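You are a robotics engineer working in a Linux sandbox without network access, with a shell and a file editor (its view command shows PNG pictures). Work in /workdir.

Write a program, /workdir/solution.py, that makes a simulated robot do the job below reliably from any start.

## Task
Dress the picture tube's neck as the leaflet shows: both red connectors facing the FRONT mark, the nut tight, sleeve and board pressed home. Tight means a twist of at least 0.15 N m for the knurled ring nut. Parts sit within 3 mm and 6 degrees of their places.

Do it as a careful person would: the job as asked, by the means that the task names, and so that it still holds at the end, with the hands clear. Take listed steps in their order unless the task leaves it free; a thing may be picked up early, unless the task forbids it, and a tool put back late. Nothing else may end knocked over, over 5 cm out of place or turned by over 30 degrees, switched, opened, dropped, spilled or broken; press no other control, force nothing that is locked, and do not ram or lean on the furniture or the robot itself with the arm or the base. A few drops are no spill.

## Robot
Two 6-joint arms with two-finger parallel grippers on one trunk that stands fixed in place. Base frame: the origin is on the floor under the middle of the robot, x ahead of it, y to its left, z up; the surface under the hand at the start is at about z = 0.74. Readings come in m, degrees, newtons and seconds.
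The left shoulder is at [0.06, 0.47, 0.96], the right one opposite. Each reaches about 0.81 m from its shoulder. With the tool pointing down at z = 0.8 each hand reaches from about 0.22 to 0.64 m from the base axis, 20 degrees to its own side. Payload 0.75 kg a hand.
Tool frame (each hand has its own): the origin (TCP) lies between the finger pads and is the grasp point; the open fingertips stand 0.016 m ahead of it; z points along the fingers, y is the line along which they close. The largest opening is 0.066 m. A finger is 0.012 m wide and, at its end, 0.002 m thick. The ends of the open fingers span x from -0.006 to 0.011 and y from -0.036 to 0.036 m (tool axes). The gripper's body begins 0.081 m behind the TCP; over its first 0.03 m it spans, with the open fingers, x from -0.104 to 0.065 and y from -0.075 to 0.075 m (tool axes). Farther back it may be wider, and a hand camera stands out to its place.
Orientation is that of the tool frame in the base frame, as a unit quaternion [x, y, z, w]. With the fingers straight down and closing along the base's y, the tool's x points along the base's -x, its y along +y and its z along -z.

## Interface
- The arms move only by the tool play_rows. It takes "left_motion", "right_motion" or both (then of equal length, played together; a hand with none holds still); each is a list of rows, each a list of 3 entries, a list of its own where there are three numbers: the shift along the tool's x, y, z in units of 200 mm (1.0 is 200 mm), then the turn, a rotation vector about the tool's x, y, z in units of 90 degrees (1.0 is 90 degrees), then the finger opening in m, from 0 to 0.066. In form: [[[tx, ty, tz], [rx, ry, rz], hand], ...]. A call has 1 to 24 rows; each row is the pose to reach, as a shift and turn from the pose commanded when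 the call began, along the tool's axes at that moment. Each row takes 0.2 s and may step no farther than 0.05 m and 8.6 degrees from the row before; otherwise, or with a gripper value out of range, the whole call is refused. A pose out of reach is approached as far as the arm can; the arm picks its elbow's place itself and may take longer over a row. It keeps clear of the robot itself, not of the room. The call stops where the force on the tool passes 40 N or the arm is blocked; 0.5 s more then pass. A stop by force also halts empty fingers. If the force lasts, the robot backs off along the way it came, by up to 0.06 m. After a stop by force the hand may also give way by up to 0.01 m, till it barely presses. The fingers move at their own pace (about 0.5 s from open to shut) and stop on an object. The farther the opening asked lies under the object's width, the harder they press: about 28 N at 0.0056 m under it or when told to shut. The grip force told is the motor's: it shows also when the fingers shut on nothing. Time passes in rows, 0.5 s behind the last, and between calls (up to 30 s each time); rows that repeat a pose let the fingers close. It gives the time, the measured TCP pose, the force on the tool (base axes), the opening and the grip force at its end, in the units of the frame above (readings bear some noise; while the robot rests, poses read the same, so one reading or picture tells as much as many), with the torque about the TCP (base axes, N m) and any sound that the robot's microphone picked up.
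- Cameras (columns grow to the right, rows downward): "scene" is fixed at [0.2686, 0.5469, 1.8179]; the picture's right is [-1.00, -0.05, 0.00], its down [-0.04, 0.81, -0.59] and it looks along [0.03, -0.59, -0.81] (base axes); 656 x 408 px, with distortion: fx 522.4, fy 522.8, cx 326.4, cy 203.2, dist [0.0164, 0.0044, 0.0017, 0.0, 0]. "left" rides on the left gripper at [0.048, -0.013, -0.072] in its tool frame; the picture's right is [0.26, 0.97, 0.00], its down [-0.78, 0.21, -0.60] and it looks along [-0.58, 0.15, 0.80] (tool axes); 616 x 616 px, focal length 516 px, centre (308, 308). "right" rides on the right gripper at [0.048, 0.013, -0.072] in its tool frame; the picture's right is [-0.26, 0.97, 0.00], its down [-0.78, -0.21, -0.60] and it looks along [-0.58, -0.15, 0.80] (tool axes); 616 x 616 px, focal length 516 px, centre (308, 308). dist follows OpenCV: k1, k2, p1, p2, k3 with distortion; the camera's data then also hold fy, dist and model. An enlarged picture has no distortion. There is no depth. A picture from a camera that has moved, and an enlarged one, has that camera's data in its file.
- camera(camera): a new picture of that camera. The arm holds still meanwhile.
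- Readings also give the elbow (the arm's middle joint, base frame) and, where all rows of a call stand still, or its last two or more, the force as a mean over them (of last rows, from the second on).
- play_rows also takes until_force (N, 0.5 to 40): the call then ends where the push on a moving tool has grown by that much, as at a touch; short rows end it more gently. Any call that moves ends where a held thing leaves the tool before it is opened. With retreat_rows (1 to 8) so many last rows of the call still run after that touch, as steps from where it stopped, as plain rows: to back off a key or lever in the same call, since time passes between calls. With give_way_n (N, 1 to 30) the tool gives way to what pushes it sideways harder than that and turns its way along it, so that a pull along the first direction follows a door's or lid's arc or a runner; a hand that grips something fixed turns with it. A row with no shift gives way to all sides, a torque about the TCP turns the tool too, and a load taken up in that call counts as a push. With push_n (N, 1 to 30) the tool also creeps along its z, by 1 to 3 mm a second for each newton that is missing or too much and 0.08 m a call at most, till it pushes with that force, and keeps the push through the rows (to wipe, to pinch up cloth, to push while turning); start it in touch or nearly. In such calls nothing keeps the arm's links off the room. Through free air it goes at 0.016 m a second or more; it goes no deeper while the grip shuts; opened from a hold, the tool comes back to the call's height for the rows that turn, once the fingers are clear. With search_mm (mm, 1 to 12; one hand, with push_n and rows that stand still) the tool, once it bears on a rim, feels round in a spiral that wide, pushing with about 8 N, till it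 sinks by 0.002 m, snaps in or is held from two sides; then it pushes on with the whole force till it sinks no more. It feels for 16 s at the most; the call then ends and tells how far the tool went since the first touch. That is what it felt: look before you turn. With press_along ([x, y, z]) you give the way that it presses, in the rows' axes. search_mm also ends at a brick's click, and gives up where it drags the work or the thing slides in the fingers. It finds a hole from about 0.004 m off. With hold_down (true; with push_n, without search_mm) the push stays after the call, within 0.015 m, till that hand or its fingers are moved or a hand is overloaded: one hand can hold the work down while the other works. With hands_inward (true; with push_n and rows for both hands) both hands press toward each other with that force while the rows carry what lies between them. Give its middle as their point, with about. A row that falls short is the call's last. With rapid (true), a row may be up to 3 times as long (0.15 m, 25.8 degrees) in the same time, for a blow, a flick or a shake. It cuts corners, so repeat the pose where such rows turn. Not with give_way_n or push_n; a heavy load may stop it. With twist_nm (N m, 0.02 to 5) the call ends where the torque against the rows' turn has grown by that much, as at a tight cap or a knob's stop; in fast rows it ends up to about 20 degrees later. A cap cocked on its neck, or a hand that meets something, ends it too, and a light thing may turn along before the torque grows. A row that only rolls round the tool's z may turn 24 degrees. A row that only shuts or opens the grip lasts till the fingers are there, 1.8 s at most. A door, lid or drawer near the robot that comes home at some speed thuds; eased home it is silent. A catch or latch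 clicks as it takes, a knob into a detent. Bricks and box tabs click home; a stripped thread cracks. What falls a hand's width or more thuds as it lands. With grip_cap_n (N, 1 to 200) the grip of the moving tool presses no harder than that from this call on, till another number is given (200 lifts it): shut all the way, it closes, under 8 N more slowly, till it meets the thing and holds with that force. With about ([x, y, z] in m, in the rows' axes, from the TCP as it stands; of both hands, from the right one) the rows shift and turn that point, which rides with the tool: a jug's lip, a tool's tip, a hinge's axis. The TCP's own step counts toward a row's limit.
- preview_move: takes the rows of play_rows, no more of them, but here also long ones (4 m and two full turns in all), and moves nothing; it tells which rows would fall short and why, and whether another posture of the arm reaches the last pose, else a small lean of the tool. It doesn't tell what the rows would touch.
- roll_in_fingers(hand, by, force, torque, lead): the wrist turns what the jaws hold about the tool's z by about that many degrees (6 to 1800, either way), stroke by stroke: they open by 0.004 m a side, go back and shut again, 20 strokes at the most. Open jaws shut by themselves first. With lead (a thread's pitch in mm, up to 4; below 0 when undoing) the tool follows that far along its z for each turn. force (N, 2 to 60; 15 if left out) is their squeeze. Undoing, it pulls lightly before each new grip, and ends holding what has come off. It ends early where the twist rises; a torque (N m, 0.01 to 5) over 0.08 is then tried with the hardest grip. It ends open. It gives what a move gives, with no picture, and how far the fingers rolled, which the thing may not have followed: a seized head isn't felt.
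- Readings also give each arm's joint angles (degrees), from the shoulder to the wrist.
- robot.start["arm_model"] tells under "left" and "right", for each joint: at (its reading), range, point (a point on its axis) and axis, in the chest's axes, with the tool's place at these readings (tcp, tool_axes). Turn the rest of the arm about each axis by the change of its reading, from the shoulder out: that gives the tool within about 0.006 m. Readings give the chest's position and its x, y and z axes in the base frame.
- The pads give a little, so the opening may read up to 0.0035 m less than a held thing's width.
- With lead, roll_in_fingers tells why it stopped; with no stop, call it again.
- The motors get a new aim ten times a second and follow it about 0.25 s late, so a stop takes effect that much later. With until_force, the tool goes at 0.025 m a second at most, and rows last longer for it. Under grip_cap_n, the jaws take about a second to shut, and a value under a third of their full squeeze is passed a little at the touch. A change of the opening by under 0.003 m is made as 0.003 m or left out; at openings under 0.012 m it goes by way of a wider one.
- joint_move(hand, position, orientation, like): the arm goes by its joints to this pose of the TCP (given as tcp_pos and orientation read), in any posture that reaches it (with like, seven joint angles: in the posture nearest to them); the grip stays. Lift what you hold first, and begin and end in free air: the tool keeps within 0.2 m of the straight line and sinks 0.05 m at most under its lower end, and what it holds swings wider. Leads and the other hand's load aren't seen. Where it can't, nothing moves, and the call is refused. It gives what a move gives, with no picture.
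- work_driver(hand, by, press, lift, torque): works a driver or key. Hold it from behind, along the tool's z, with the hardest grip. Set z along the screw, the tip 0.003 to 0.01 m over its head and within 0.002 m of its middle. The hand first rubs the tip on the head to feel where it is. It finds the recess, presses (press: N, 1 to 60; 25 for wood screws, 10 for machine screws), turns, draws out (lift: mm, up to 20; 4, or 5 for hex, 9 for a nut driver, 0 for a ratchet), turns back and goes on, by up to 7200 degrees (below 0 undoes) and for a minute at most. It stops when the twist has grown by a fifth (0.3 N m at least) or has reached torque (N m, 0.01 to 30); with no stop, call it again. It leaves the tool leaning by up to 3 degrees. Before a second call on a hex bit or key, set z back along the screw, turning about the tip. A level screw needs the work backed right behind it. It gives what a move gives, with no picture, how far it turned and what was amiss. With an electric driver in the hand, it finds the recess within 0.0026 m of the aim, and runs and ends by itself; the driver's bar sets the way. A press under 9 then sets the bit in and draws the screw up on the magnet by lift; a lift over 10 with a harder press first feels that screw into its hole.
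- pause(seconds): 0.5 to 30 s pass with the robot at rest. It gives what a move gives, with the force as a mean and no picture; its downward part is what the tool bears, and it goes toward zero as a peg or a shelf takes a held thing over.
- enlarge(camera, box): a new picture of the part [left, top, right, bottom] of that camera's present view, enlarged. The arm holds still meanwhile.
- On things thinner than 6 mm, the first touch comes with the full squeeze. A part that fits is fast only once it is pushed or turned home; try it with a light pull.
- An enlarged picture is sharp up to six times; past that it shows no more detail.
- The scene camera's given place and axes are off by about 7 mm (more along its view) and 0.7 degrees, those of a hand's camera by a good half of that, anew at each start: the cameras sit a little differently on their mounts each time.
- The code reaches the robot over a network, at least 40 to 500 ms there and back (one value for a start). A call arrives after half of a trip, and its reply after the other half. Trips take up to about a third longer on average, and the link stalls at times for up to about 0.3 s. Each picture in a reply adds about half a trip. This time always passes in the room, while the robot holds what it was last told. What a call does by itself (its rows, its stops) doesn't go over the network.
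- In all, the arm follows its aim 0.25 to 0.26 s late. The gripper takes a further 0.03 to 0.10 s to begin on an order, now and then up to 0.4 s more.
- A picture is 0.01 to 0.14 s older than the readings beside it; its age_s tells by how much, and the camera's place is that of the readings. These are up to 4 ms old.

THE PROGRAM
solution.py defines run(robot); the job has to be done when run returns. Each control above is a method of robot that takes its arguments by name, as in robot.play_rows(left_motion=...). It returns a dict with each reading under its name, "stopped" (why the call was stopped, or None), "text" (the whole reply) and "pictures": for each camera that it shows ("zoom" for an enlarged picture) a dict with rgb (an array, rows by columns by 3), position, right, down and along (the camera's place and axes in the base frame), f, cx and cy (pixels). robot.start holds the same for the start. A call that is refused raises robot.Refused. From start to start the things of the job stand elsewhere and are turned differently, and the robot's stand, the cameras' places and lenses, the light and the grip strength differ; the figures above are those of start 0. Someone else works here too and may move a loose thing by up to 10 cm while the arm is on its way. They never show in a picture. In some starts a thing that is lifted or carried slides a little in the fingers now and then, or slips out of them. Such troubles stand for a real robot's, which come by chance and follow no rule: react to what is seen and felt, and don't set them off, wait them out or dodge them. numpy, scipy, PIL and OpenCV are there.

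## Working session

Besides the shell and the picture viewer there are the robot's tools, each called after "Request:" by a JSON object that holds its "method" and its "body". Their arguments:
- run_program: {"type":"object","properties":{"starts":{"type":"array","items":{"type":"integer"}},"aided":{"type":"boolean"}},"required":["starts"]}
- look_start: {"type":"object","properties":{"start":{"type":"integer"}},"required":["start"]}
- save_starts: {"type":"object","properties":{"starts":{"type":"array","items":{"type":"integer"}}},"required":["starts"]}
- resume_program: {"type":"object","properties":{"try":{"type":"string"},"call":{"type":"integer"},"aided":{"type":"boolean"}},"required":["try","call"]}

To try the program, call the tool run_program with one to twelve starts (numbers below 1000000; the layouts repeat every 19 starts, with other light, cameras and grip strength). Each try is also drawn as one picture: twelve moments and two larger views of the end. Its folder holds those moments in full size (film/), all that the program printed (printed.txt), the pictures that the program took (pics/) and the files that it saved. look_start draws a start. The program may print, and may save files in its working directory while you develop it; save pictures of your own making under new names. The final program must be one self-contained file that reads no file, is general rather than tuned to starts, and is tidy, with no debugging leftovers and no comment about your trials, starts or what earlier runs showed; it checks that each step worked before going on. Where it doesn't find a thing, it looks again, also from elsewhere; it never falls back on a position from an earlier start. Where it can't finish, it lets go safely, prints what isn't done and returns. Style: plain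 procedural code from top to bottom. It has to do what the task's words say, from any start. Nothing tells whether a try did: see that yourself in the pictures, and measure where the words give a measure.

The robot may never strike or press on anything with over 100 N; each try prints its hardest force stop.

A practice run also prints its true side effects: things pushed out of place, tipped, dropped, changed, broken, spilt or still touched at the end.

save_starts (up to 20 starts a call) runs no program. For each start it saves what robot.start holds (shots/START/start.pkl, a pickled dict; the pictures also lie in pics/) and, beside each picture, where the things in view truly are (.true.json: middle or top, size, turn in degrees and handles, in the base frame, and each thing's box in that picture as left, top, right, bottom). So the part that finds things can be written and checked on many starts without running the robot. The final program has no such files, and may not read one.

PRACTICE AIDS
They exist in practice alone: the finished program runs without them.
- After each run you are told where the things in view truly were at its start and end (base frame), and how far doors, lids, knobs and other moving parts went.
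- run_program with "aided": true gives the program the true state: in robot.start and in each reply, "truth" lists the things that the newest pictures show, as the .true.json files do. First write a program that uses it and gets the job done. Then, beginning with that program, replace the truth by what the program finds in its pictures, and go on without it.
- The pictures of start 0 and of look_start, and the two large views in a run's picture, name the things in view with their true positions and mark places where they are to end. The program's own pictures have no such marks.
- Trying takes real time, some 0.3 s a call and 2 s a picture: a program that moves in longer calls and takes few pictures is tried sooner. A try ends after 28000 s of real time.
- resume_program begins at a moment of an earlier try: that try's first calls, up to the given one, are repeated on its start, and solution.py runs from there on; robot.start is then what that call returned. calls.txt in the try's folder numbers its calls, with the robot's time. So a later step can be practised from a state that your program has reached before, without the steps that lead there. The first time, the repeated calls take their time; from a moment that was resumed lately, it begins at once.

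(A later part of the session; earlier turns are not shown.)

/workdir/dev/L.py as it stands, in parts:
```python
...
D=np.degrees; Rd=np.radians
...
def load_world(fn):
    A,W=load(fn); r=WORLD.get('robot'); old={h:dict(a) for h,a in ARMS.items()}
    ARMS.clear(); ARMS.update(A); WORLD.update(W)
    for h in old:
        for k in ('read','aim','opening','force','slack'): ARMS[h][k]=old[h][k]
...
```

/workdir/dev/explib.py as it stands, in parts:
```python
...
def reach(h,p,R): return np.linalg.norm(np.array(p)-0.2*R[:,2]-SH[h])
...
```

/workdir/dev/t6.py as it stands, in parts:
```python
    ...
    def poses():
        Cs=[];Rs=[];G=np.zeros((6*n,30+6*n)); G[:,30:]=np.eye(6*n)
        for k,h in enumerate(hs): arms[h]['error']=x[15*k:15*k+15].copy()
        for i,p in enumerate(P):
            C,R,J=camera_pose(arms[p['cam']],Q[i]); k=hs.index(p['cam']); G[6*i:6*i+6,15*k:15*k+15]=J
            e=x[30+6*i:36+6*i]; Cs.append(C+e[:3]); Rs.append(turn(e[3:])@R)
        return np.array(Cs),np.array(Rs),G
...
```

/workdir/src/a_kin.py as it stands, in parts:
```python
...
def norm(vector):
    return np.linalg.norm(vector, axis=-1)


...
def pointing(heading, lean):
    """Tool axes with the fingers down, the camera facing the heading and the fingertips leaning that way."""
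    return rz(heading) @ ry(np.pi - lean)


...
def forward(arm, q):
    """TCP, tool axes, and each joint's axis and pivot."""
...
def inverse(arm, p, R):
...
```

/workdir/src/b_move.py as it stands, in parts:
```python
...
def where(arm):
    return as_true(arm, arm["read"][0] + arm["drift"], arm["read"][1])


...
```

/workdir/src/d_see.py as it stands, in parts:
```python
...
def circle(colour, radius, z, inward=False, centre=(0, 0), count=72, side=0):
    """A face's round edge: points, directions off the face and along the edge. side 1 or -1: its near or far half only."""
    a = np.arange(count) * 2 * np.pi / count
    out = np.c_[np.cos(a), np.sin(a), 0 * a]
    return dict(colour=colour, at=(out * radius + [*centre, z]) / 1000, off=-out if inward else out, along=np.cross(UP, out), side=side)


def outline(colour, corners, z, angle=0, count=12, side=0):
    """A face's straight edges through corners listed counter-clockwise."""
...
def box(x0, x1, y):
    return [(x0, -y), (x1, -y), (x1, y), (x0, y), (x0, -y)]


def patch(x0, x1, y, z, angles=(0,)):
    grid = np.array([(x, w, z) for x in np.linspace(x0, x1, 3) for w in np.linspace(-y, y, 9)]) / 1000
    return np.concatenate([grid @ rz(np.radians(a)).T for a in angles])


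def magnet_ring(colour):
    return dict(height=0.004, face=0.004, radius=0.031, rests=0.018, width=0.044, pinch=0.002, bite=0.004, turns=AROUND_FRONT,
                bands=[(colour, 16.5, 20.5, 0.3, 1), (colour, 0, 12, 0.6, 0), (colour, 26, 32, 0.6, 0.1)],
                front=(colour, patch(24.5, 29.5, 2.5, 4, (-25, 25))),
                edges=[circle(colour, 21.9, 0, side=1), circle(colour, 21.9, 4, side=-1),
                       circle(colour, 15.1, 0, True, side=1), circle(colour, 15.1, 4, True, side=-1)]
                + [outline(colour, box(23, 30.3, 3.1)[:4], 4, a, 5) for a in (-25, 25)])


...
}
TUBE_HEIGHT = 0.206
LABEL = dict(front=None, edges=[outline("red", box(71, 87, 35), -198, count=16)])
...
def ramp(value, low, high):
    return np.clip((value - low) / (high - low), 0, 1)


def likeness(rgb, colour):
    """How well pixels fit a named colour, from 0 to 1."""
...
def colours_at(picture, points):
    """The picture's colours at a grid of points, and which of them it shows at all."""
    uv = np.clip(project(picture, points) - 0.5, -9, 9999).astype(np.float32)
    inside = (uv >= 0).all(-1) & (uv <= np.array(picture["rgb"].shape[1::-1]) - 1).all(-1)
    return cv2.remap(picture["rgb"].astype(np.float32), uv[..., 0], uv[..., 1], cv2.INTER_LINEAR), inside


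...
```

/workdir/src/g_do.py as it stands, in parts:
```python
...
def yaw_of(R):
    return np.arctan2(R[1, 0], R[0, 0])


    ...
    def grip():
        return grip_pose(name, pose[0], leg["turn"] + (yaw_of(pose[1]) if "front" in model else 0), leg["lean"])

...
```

View /workdir/pics/a.png

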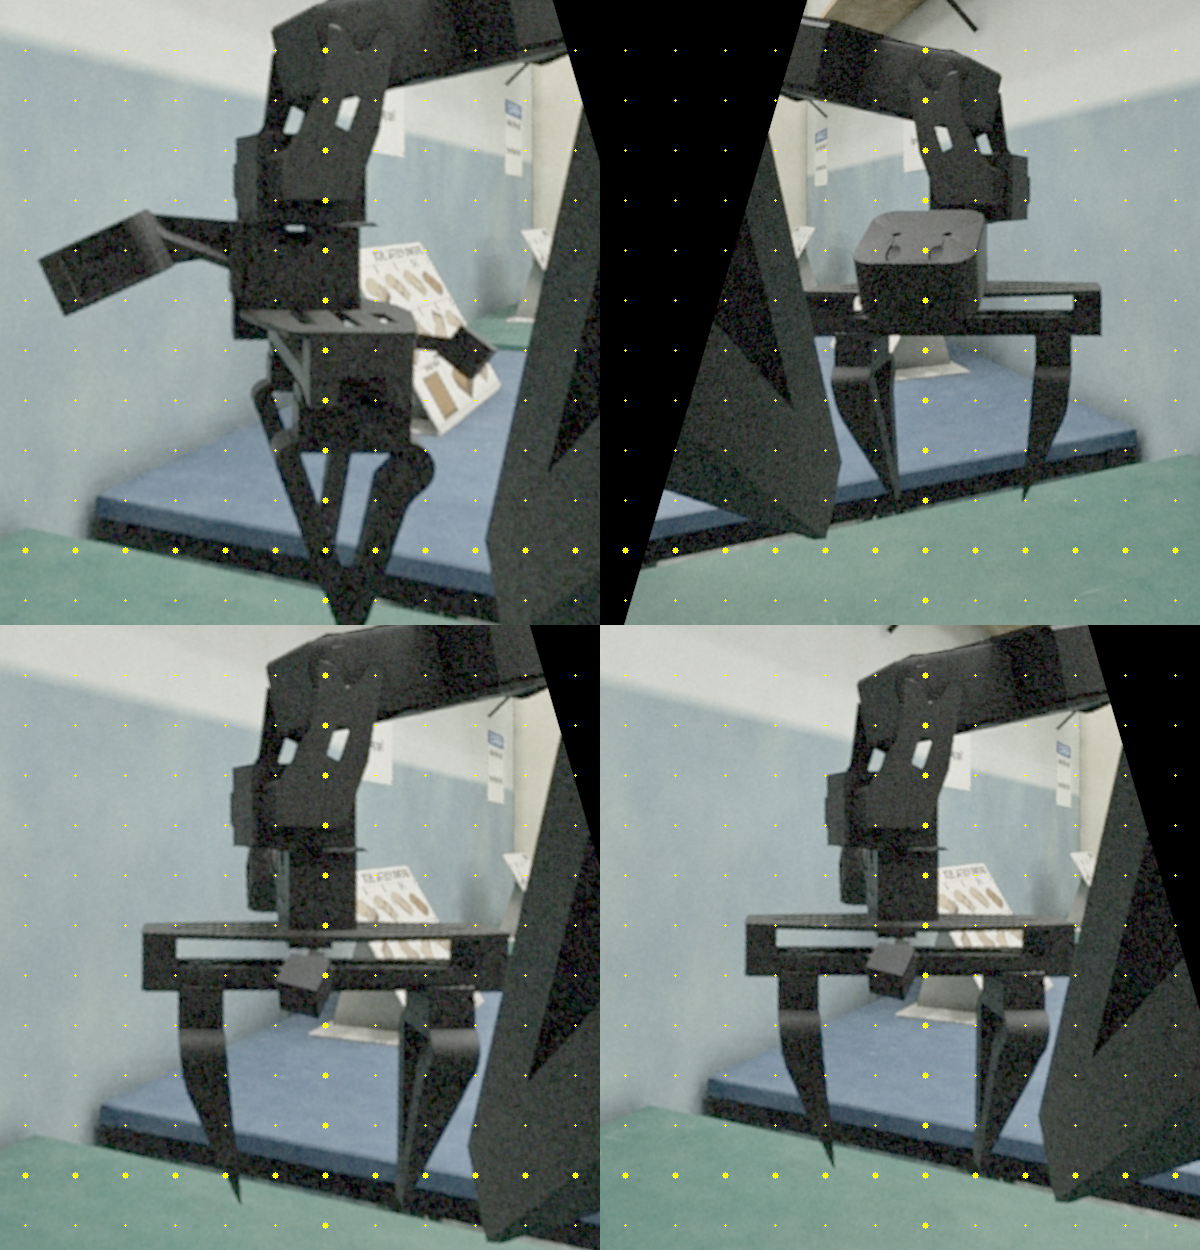

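```bash
cd /workdir; cp -r src dev/src_v1; cat > src/e_plan.py <<'E'


# ---------------------------------------------------------------- choosing grips that are in reach and clear of things

TRAVEL = 0.295
HEADINGS = np.radians(np.arange(0, 360, 10))
LEANS = np.radians([0, 7, 14, 21, 28, 35, 42, -10, -20, -30])
LOW_LIMITS, HIGH_LIMITS = np.radians([-120, -60, 0, -100, 15, -160]), np.radians([120, 68.5, 135, 100, 120, 160])


def gripper_points(opening):
    """Points on the fingers, their rail, the camera, the bracket opposite and the wrist, in the tool frame."""
    points = [(x * (0.006 + 0.022 * s), side * (opening / 2 + y * (0.003 + 0.016 * s)), 0.016 - 0.058 * s)
              for s in (0, 0.2, 0.5, 1) for x in (-1, 1) for y in (0, 1) for side in (-1, 1)]
    points += [(x, y, z) for x in (-0.024, 0.024) for y in np.linspace(-0.075, 0.075, 7) for z in (-0.065, -0.1)]
    points += [(x, y, -0.068) for x in (0.045, 0.068) for y in (-0.025, 0.025)]
    points += [(x, y, -0.094) for x in (-0.112, -0.085, -0.055) for y in (-0.027, 0, 0.027)]
    points += [(0.04 * np.cos(a), 0.04 * np.sin(a), z) for z in (-0.135, -0.19) for a in np.arange(6) * np.pi / 3]
    return np.array(points)


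def obstacles(but, neck=True):
    """Each obstacle is what lies under a rounded rectangle: its middle, axes, half sizes and corner radius."""
    (cap, axes), table = WORLD["tube"], WORLD["table"]
    foot = np.r_[cap[:2], table]
    things = [(np.array([-0.3, 0, 0.835]), np.eye(3), 0.485, 1.0, 0), (foot + 0.010 * UP, axes, 0.090, 0.108, 0),
              (foot + 0.042 * UP, axes, 0.042, 0.107, 0), (foot + 0.065 * UP, axes, 0.040, 0.060, 0.028),
              (foot + 0.088 * UP, axes, 0.015, 0.030, 0.035)] + WORLD["leaflet"]
    if neck:
        things += [(cap, axes, 0, 0, 0.014)]
        things += [(cap + (PARTS[name]["seat"] + PARTS[name]["height"]) * UP, axes, 0, 0, PARTS[name]["radius"]) for name in WORLD["done"]]
    things += [(p + PARTS[name]["height"] * UP, np.eye(3), 0, 0, PARTS[name]["radius"]) for name, (p, _) in WORLD["loose"].items() if name != but]
    things += [(p + 0.006 * UP, np.eye(3), 0, 0, 0.016) for p in WORLD["pegs"].values()
               if but not in WORLD["loose"] or norm(p - WORLD["loose"][but][0]) > 0.03]
    return [np.array(column) for column in zip(*things)]


def clearance(points, things):
    middle, axes, half_x, half_y, radius = things
    local = (points - middle[:, None]) @ axes
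    beside = np.hypot(np.maximum(np.abs(local[..., 0]) - half_x[:, None], 0), np.maximum(np.abs(local[..., 1]) - half_y[:, None], 0))
    return np.hypot(np.maximum(beside - radius[:, None], 0), np.maximum(local[..., 2], 0)).min()


def stretch(arm, p, R):
    return norm(p - arm["hand"] * R[:, 2] - arm["shoulder"] - arm["error"][12:])


def strain(arm, p, R):
    """The cost of a posture: it grows near full stretch and near a straight wrist, and is infinite out of reach."""
    if stretch(arm, p, R) > REACH or norm((p - arm["hand"] * R[:, 2] - arm["shoulder"])[:2]) < 0.12:
        return np.inf
    q = inverse(arm, p, R)
    if (q < LOW_LIMITS).any() or (q > HIGH_LIMITS).any():
        return np.inf
    return 8 * ramp(stretch(arm, p, R), 0.57, REACH) + 20 * ramp(q[4], 0.6, 0.26) + 20 * ramp(abs(q[3]), 1.0, 1.75)


def overhead(arm, p, R):
    """The pose at travelling height over p, drawn in toward the shoulder as far as its reach needs."""
    top = np.r_[p[:2], max(p[2], WORLD["table"] + TRAVEL)]
    inward = np.r_[(arm["shoulder"] - top + arm["hand"] * R[:, 2])[:2], 0]
    while stretch(arm, top, R) > REACH - 0.004 and norm(top - p) < 0.5:
        top = top + inward / norm(inward) * 0.004
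    return top, R


def grip_pose(name, place, heading, lean):
    """The tool's pose that pinches a part which stands at that place."""
    R, model = pointing(heading, lean), PARTS[name]
    return place + (model["pinch"] + 0.005 * abs(np.sin(lean))) * UP - (0.016 - model["bite"]) * R[:, 2], R


def way_in(arm, p, R):
    """From travelling height to a grip: overhead, the pose to look from, and just above the part."""
    look = p - 0.06 * R[:, 2]
    return [overhead(arm, look, R), (look, R), (p + 0.022 * UP, R)]


def way_out(arm, p, R):
    """From a grip straight up as far as the arm reaches, then to travelling height."""
    rise = 0.035
    while rise < 0.15 and stretch(arm, p + (rise + 0.02) * UP, R) < REACH - 0.004:
        rise += 0.02
    return [(p + rise * UP, R), overhead(arm, p + rise * UP, R)]


def swept(points, poses):
    """Where points that ride with the tool (given in the base's axes) pass on a path without turns."""
    places = np.concatenate([np.linspace(a[0], b[0], 2 + int(norm(a[0] - b[0]) / 0.03)) for a, b in zip(poses, poses[1:])])
    return (places[:, None] + points).reshape(-1, 3)


def path_cost(arm, name, poses, things):
    """How awkward a path is; infinite where it is out of reach or the arm touches something."""
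    cost = max(strain(arm, *pose) for pose in poses)
    if np.isinf(cost):
        return cost
    hand = gripper_points(PARTS[name]["width"] + PARTS[name]["room"]) @ poses[0][1].T
    pivots = forward(arm, inverse(arm, *min(poses, key=lambda pose: pose[0][2])))[3]
    forearm = np.linspace(pivots[2], pivots[3], 10) + arm["error"][12:]
    gap = min(clearance(swept(hand, poses), things), clearance(forearm, things) - 0.045)
    return cost + 20 * ramp(gap, 0.02, 0.003) if gap > 0.003 else np.inf


def table_costs(arm, name, place, things):
    """The cost of gripping a part at this place and lifting it away, by heading and lean."""
    costs = np.full((len(HEADINGS), len(LEANS)), np.inf)
    rim = place + PARTS[name]["radius"] * np.array([rz(a)[:, 0] for a in HEADINGS[::3]])
    for (i, heading), (j, lean) in itertools.product(enumerate(HEADINGS), enumerate(LEANS)):
        pose = grip_pose(name, place, heading, lean)
        if np.isfinite(strain(arm, *pose)):
            out = way_out(arm, *pose)
            if clearance(swept(rim - pose[0], out), things) > 0.008:
                costs[i, j] = path_cost(arm, name, way_in(arm, *pose) + [pose] + out, things) + np.degrees(abs(lean)) * 0.2
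    return costs


def neck_costs(arm, name):
    """The cost of bringing a part down over the neck, by heading and lean."""
    costs, things = np.full((len(HEADINGS), len(LEANS)), np.inf), obstacles(name, neck=False)
    for (i, heading), (j, lean) in itertools.product(enumerate(HEADINGS), enumerate(LEANS)):
        if arm["knows neck"] and 0 <= lean < 0.7:
            path = [grip_pose(name, WORLD["tube"][0] + z * UP, heading, lean) for z in (0.014, PARTS[name]["seat"])]
            costs[i, j] = path_cost(arm, name, path, things) + np.degrees(lean) * 0.5
    return costs


def free_spots(name):
    """Bare places on the mat, well apart, where a part can be set down for a new grip."""
    things, spots = obstacles(name), []
    grid = np.array([(x, y, WORLD["table"]) for x in np.arange(0.25, 0.53, 0.01) for y in np.arange(-0.40, 0.41, 0.01)])
    around = grid[:, None] + np.array([(0, 0, 0)] + [rz(a)[:, 0] * 0.045 for a in np.arange(8) * np.pi / 4])
    mat = sum(likeness(colours_at(picture, around)[0], "mat") for picture in WORLD["pictures"]).min(1) > 1
    far = np.max([norm((grid - arm["shoulder"])[:, :2]) for arm in ARMS.values()], 0)
    for spot in grid[mat][np.argsort(far[mat])]:
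        apart = 0.05 + 0.004 * len(spots)
        if all(norm(spot - other) > apart for other in spots) and clearance(spot[None], things) > PARTS[name]["radius"] + 0.022:
            spots.append(spot)
    return spots


def by_turn(costs):
    """Costs by heading and lean, laid out by the part's yaw, the hand's turn against the part, and lean."""
    steps = np.arange(len(HEADINGS))
    return np.asarray(costs)[..., (steps[:, None] + steps) % len(steps), :]


def best_of(costs):
    return np.unravel_index(costs.argmin(), costs.shape)


def plan(name):
    """The next leg of the part's cheapest way onto the neck: the arm, its turn against the part and its lean,
    where the part goes (a spot on the mat, or None for the neck) and the hand's heading there."""
    model, (place, axes), things = PARTS[name], WORLD["loose"][name], obstacles(name)
    yaw, front = (round(yaw_of(R) / HEADINGS[1]) % len(HEADINGS) for R in (axes, WORLD["tube"][1]))
    grips = np.array(model["turns"], float)[np.round(np.arcsin(np.abs(np.sin(HEADINGS))) / HEADINGS[1]).astype(int), None]
    here = np.array([by_turn(table_costs(arm, name, place, things))[yaw] + grips for arm in ARMS.values()])
    at_neck = by_turn([neck_costs(arm, name) for arm in ARMS.values()]) + np.where(grips > 10, np.inf, 0)
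    if "front" in model:
        at_neck[:, np.arange(len(HEADINGS)) != front] = np.inf
    spots, ends = [None], at_neck[:, None]
    if (here + at_neck.min(1)).min() > (70 if model["rests"] else 45):
        spots += free_spots(name)
        there = by_turn([[table_costs(arm, name, spot, things) for spot in spots[1:]] for arm in ARMS.values()] if spots[1:] else ends)
        for _ in range(3 if spots[1:] else 0):
            onward = (there + grips + ends.min((1, 2))[:, None, None]).min((0, 3, 4))
            ends = np.concatenate([at_neck[:, None], there + onward[..., None, None] + 30], 1)
    total = here[:, None, None] + ends
    if np.isinf(total.min()):
        raise RuntimeError(f"there is no free way to take the {name} to the neck")
    hand, spot, end_yaw, hand_turn, lean = best_of(total)
    return dict(arm=ARMS[HANDS[hand]], turn=HEADINGS[hand_turn], lean=LEANS[lean], spot=spots[spot],
                heading=HEADINGS[end_yaw] + HEADINGS[hand_turn], cost=total.min())
E
python3 - <<'E'
s=open('/workdir/src/d_see.py').read()
a=s.index('def magnet_ring'); b=s.index('TUBE_HEIGHT')
s=s[:a]+'''def magnet_ring(colour, seat):
    return dict(height=0.004, face=0.004, radius=0.031, rests=0.018, seat=seat, entry=(-0.034, -0.040),
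                width=0.044, room=0.016, pinch=0.002, bite=0.004, turns=[0, 1, 2, 6, 10] + [np.inf] * 5,
                bands=[(colour, 16.5, 20.5, 0.3, 1), (colour, 0, 12, 0.6, 0), (colour, 26, 32, 0.6, 0.1)],
                front=(colour, patch(24.5, 29.5, 2.5, 4, (-25, 25))),
                edges=[circle(colour, 21.9, 0, side=1), circle(colour, 21.9, 4, side=-1),
                       circle(colour, 15.1, 0, True, side=1), circle(colour, 15.1, 4, True, side=-1)]
                + [outline(colour, box(23, 30.3, 3.1)[:4], 4, a, 5) for a in (-25, 25)])


# In the leaflet's order. face: height of the face that is searched for; rests: its support's height over the mat;
# seat: its place under the top of the tube's cap; entry: where it meets an edge on the way there, and is past it;
# width, room, pinch, bite: the width gripped, the extra opening, the height gripped at, and how far the fingertips go past it;
# turns: the cost of a grip turned 0, 10, ... 90 degrees against the part; bands: colour, radii, and its worst and best share there.
PARTS = {
    "yoke": dict(height=0.047, face=0.047, radius=0.031, rests=0, seat=-0.113, entry=(-0.013, -0.028),
                 width=0.044, room=0.016, pinch=0.041, bite=0.008, turns=[0, 1, 2, 4, 9, 40, 40, 40, 20, 10],
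                 bands=[("white", 13.5, 20.5, 0.4, 1), ("white", 0, 9, 1.3, 0), ("white", 26, 32, 0.6, 0), ("red", 22, 32, -0.04, 0.06)],
                 front=("red", patch(23.5, 26.5, 11.5, 46)),
                 edges=[circle("white", 21.9, 47), circle("white", 11.6, 47, True), outline("red", box(20.3, 27.3, 12.5)[:4], 46)]),
    "sleeve": dict(height=0.032, face=0.010, radius=0.021, rests=0, seat=-0.066, entry=(-0.013, -0.028),
                   width=0.0286, room=0.016, pinch=0.022, bite=0.009, turns=[0] * 10,
                   bands=[("black", 0, 19, 0.5, 1), ("black", 25, 32, 0.7, 0), ("mat", 25, 34, -0.1, 0.5)],
                   edges=[circle("black", 20.5, 0, side=1), circle("black", 20.5, 10, side=-1), circle("black", 13.5, 32, side=-1),
                          circle("rim", 11.4, 32, True)]),
    "orange ring": magnet_ring("orange", -0.057),
    "blue ring": magnet_ring("blue", -0.053),
    "green ring": magnet_ring("green", -0.049),
    "nut": dict(height=0.011, face=0.011, radius=0.021, rests=0, seat=-0.045, entry=(-0.034, -0.039),
                width=0.041, room=0.014, pinch=0.007, bite=0.004, turns=[0] * 10,
                bands=[("white", 16, 19.5, 0.3, 1), ("white", 0, 12, 0.7, 0), ("white", 25, 31, 0.5, 0)],
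                edges=[circle("white", 20.5, 11), circle("white", 14.8, 11, True)]),
    "board": dict(height=0.028, face=0.028, radius=0.038, rests=0, seat=-0.012, entry=(0, -0.004),
                  width=0.028, room=0.012, pinch=0.025, bite=0.004, turns=[0, 15, 30] + [np.inf] * 5 + [45, 30],
                  bands=[("white", 0, 12, 0.4, 1), ("white", 19, 25, 0.6, 0), ("red", 16, 28, 0, 0.07), ("green", 16, 30, -0.04, 0.12)],
                  front=("red", patch(18, 22, 11, 21)),
                  edges=[outline("steel", box(-15, 11, 13), 28), outline("red", box(16.2, 22.8, 11.8), 20.8, side=-1),
                         outline("red", box(16, 23, 12), 13, side=1)]
                  + [circle("white", 3.15, 13, centre=(x, y), count=16) for x in (-21, 21) for y in (-24, 24)]),
}
'''+s[b:]
open('/workdir/src/d_see.py','w').write(s)
E
cat > dev/v2.py <<'E'
import sys; sys.path.insert(0,'/workdir/dev')
from L import *
import glob
for fn in sorted(glob.glob('/workdir/dev/w??.pkl')):
    if len(sys.argv)>1 and fn[-6:-4] not in sys.argv[1:]: continue
    ARMS.clear(); WORLD.clear(); load_world(fn); t0=time.time(); WORLD['done']=[]
    cap=WORLD['tube'][0]
    for a in ARMS.values(): a['knows neck']=norm((cap-a['shoulder'])[:2])<0.66
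    out=[]
    for name in PARTS:
        legs=[]
        try:
            for k in range(5):
                leg=plan(name); legs.append('%s%.0f/%.0f(%.0f)'%(leg['arm']['name'][0],D(leg['lean']),D(leg['turn']),leg['cost']))
                if leg['spot'] is None: break
                WORLD['loose'][name]=(leg['spot'],rz(leg['heading']-leg['turn']))
        except RuntimeError as e: legs.append('FAIL')
        del WORLD['loose'][name]; WORLD['done'].append(name)
        out.append(name[:3]+':'+'>'.join(legs))
    print(fn[-6:-4],*['%.2f'%norm((cap-a['shoulder'])[:2]) for a in ARMS.values()],' '.join(out),'%.0fs'%(time.time()-t0),flush=True)
E
(python3 dev/v2.py 19 20 21 22 23 24 26 27 28 > /tmp/a.txt 2>&1 &  python3 dev/v2.py 29 30 31 32 33 34 35 36 > /tmp/b.txt 2>&1; wait); cat /tmp/a.txt /tmp/b.txt
```

```text
19 0.39 0.75 yok:r35/270(41) sle:r7/60(11) ora:r0/220(15) blu:r0/140(12) gre:r0/170(8) nut:r0/260(9) boa:r0/0(0) 5s
20 0.53 0.63 yok:l28/150(35) sle:l28/260(21) ora:r0/220(16) blu:r0/320(14) gre:r0/350(7) nut:r0/250(2) boa:l0/180(37)>r0/180(5) 13s
21 0.47 0.72 yok:r14/0(26) sle:r35/40(32) ora:r0/220(17) blu:r0/140(19) gre:r0/170(8) nut:r0/170(1) boa:l0/180(40)>r0/180(2) 13s
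22 0.54 0.63 yok:l28/140(50) sle:l28/290(21) ora:r0/220(20) blu:r0/140(12) gre:r0/180(10) nut:r7/80(8) boa:l0/180(54)>r0/180(5) 22s
23 0.61 0.62 yok:l21/270(76)>r28/200(22) sle:l28/280(20) ora:r14/220(39) blu:r21/220(45) gre:r21/180(26) nut:r21/300(15) boa:l0/0(59)>r35/180(29) 22s
24 0.43 0.70 yok:r14/180(17) sle:r0/110(4) ora:r0/220(15) blu:r0/140(13) gre:r0/180(9) nut:r7/240(7) boa:r21/0(21) 4s
26 0.44 0.74 yok:r0/0(3) sle:r35/40(31) ora:r14/40(26) blu:r14/140(20) gre:r7/350(15) nut:r0/190(13) boa:l0/180(40)>r0/180(2) 11s
27 0.47 0.72 yok:r21/90(32) sle:l21/350(44)>r0/10(6) ora:r0/220(17) blu:r0/140(15) gre:r0/180(6) nut:r0/10(5) boa:r0/0(1) 12s
28 0.46 0.72 yok:r0/270(19) sle:l21/330(56)>r0/270(4) ora:r0/20(19) blu:r0/320(18) gre:r0/180(8) nut:r7/170(6) boa:r0/0(7) 12s
29 0.50 0.61 yok:r0/160(8) sle:l28/300(22) ora:r0/200(22) blu:r0/140(17) gre:r0/0(7) nut:r7/190(5) boa:r7/0(19) 5s
30 0.61 0.70 yok:l14/270(80)>r28/190(21) sle:l14/310(51)>r21/30(16) ora:r21/220(29) blu:r14/220(45) gre:r14/220(27) nut:r21/90(15) boa:l0/180(53)>r28/180(22) 31s
31 0.56 0.56 yok:r14/90(64)>r14/200(12) sle:l7/260(9) ora:r7/220(24) blu:r0/140(26) gre:r0/0(13) nut:r14/90(13) boa:l0/180(61)>l14/180(14) 19s
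32 0.47 0.65 yok:l35/90(48) sle:l35/240(27) ora:r0/200(19) blu:r0/140(15) gre:r0/170(7) nut:r0/240(3) boa:l0/0(36)>r0/0(6) 19s
33 0.53 0.63 yok:r0/0(12) sle:l28/280(20) ora:r0/220(16) blu:r0/140(15) gre:r0/180(8) nut:r7/200(5) boa:l0/180(38)>r0/180(6) 13s
34 0.47 0.65 yok:l35/90(39) sle:l35/250(24) ora:r0/220(17) blu:r0/140(18) gre:r0/180(7) nut:r7/190(9) boa:r0/0(21) 4s
35 0.47 0.65 yok:l35/150(35) sle:l35/260(24) ora:r0/200(19) blu:r0/320(15) gre:r0/0(5) nut:r7/190(10) boa:l0/180(46)>r14/0(16) 11s
36 0.43 0.69 yok:r0/0(6) sle:r14/20(16) ora:r0/220(17) blu:r0/140(16) gre:r0/180(7) nut:r7/170(5) boa:r0/0(11) 4s
```

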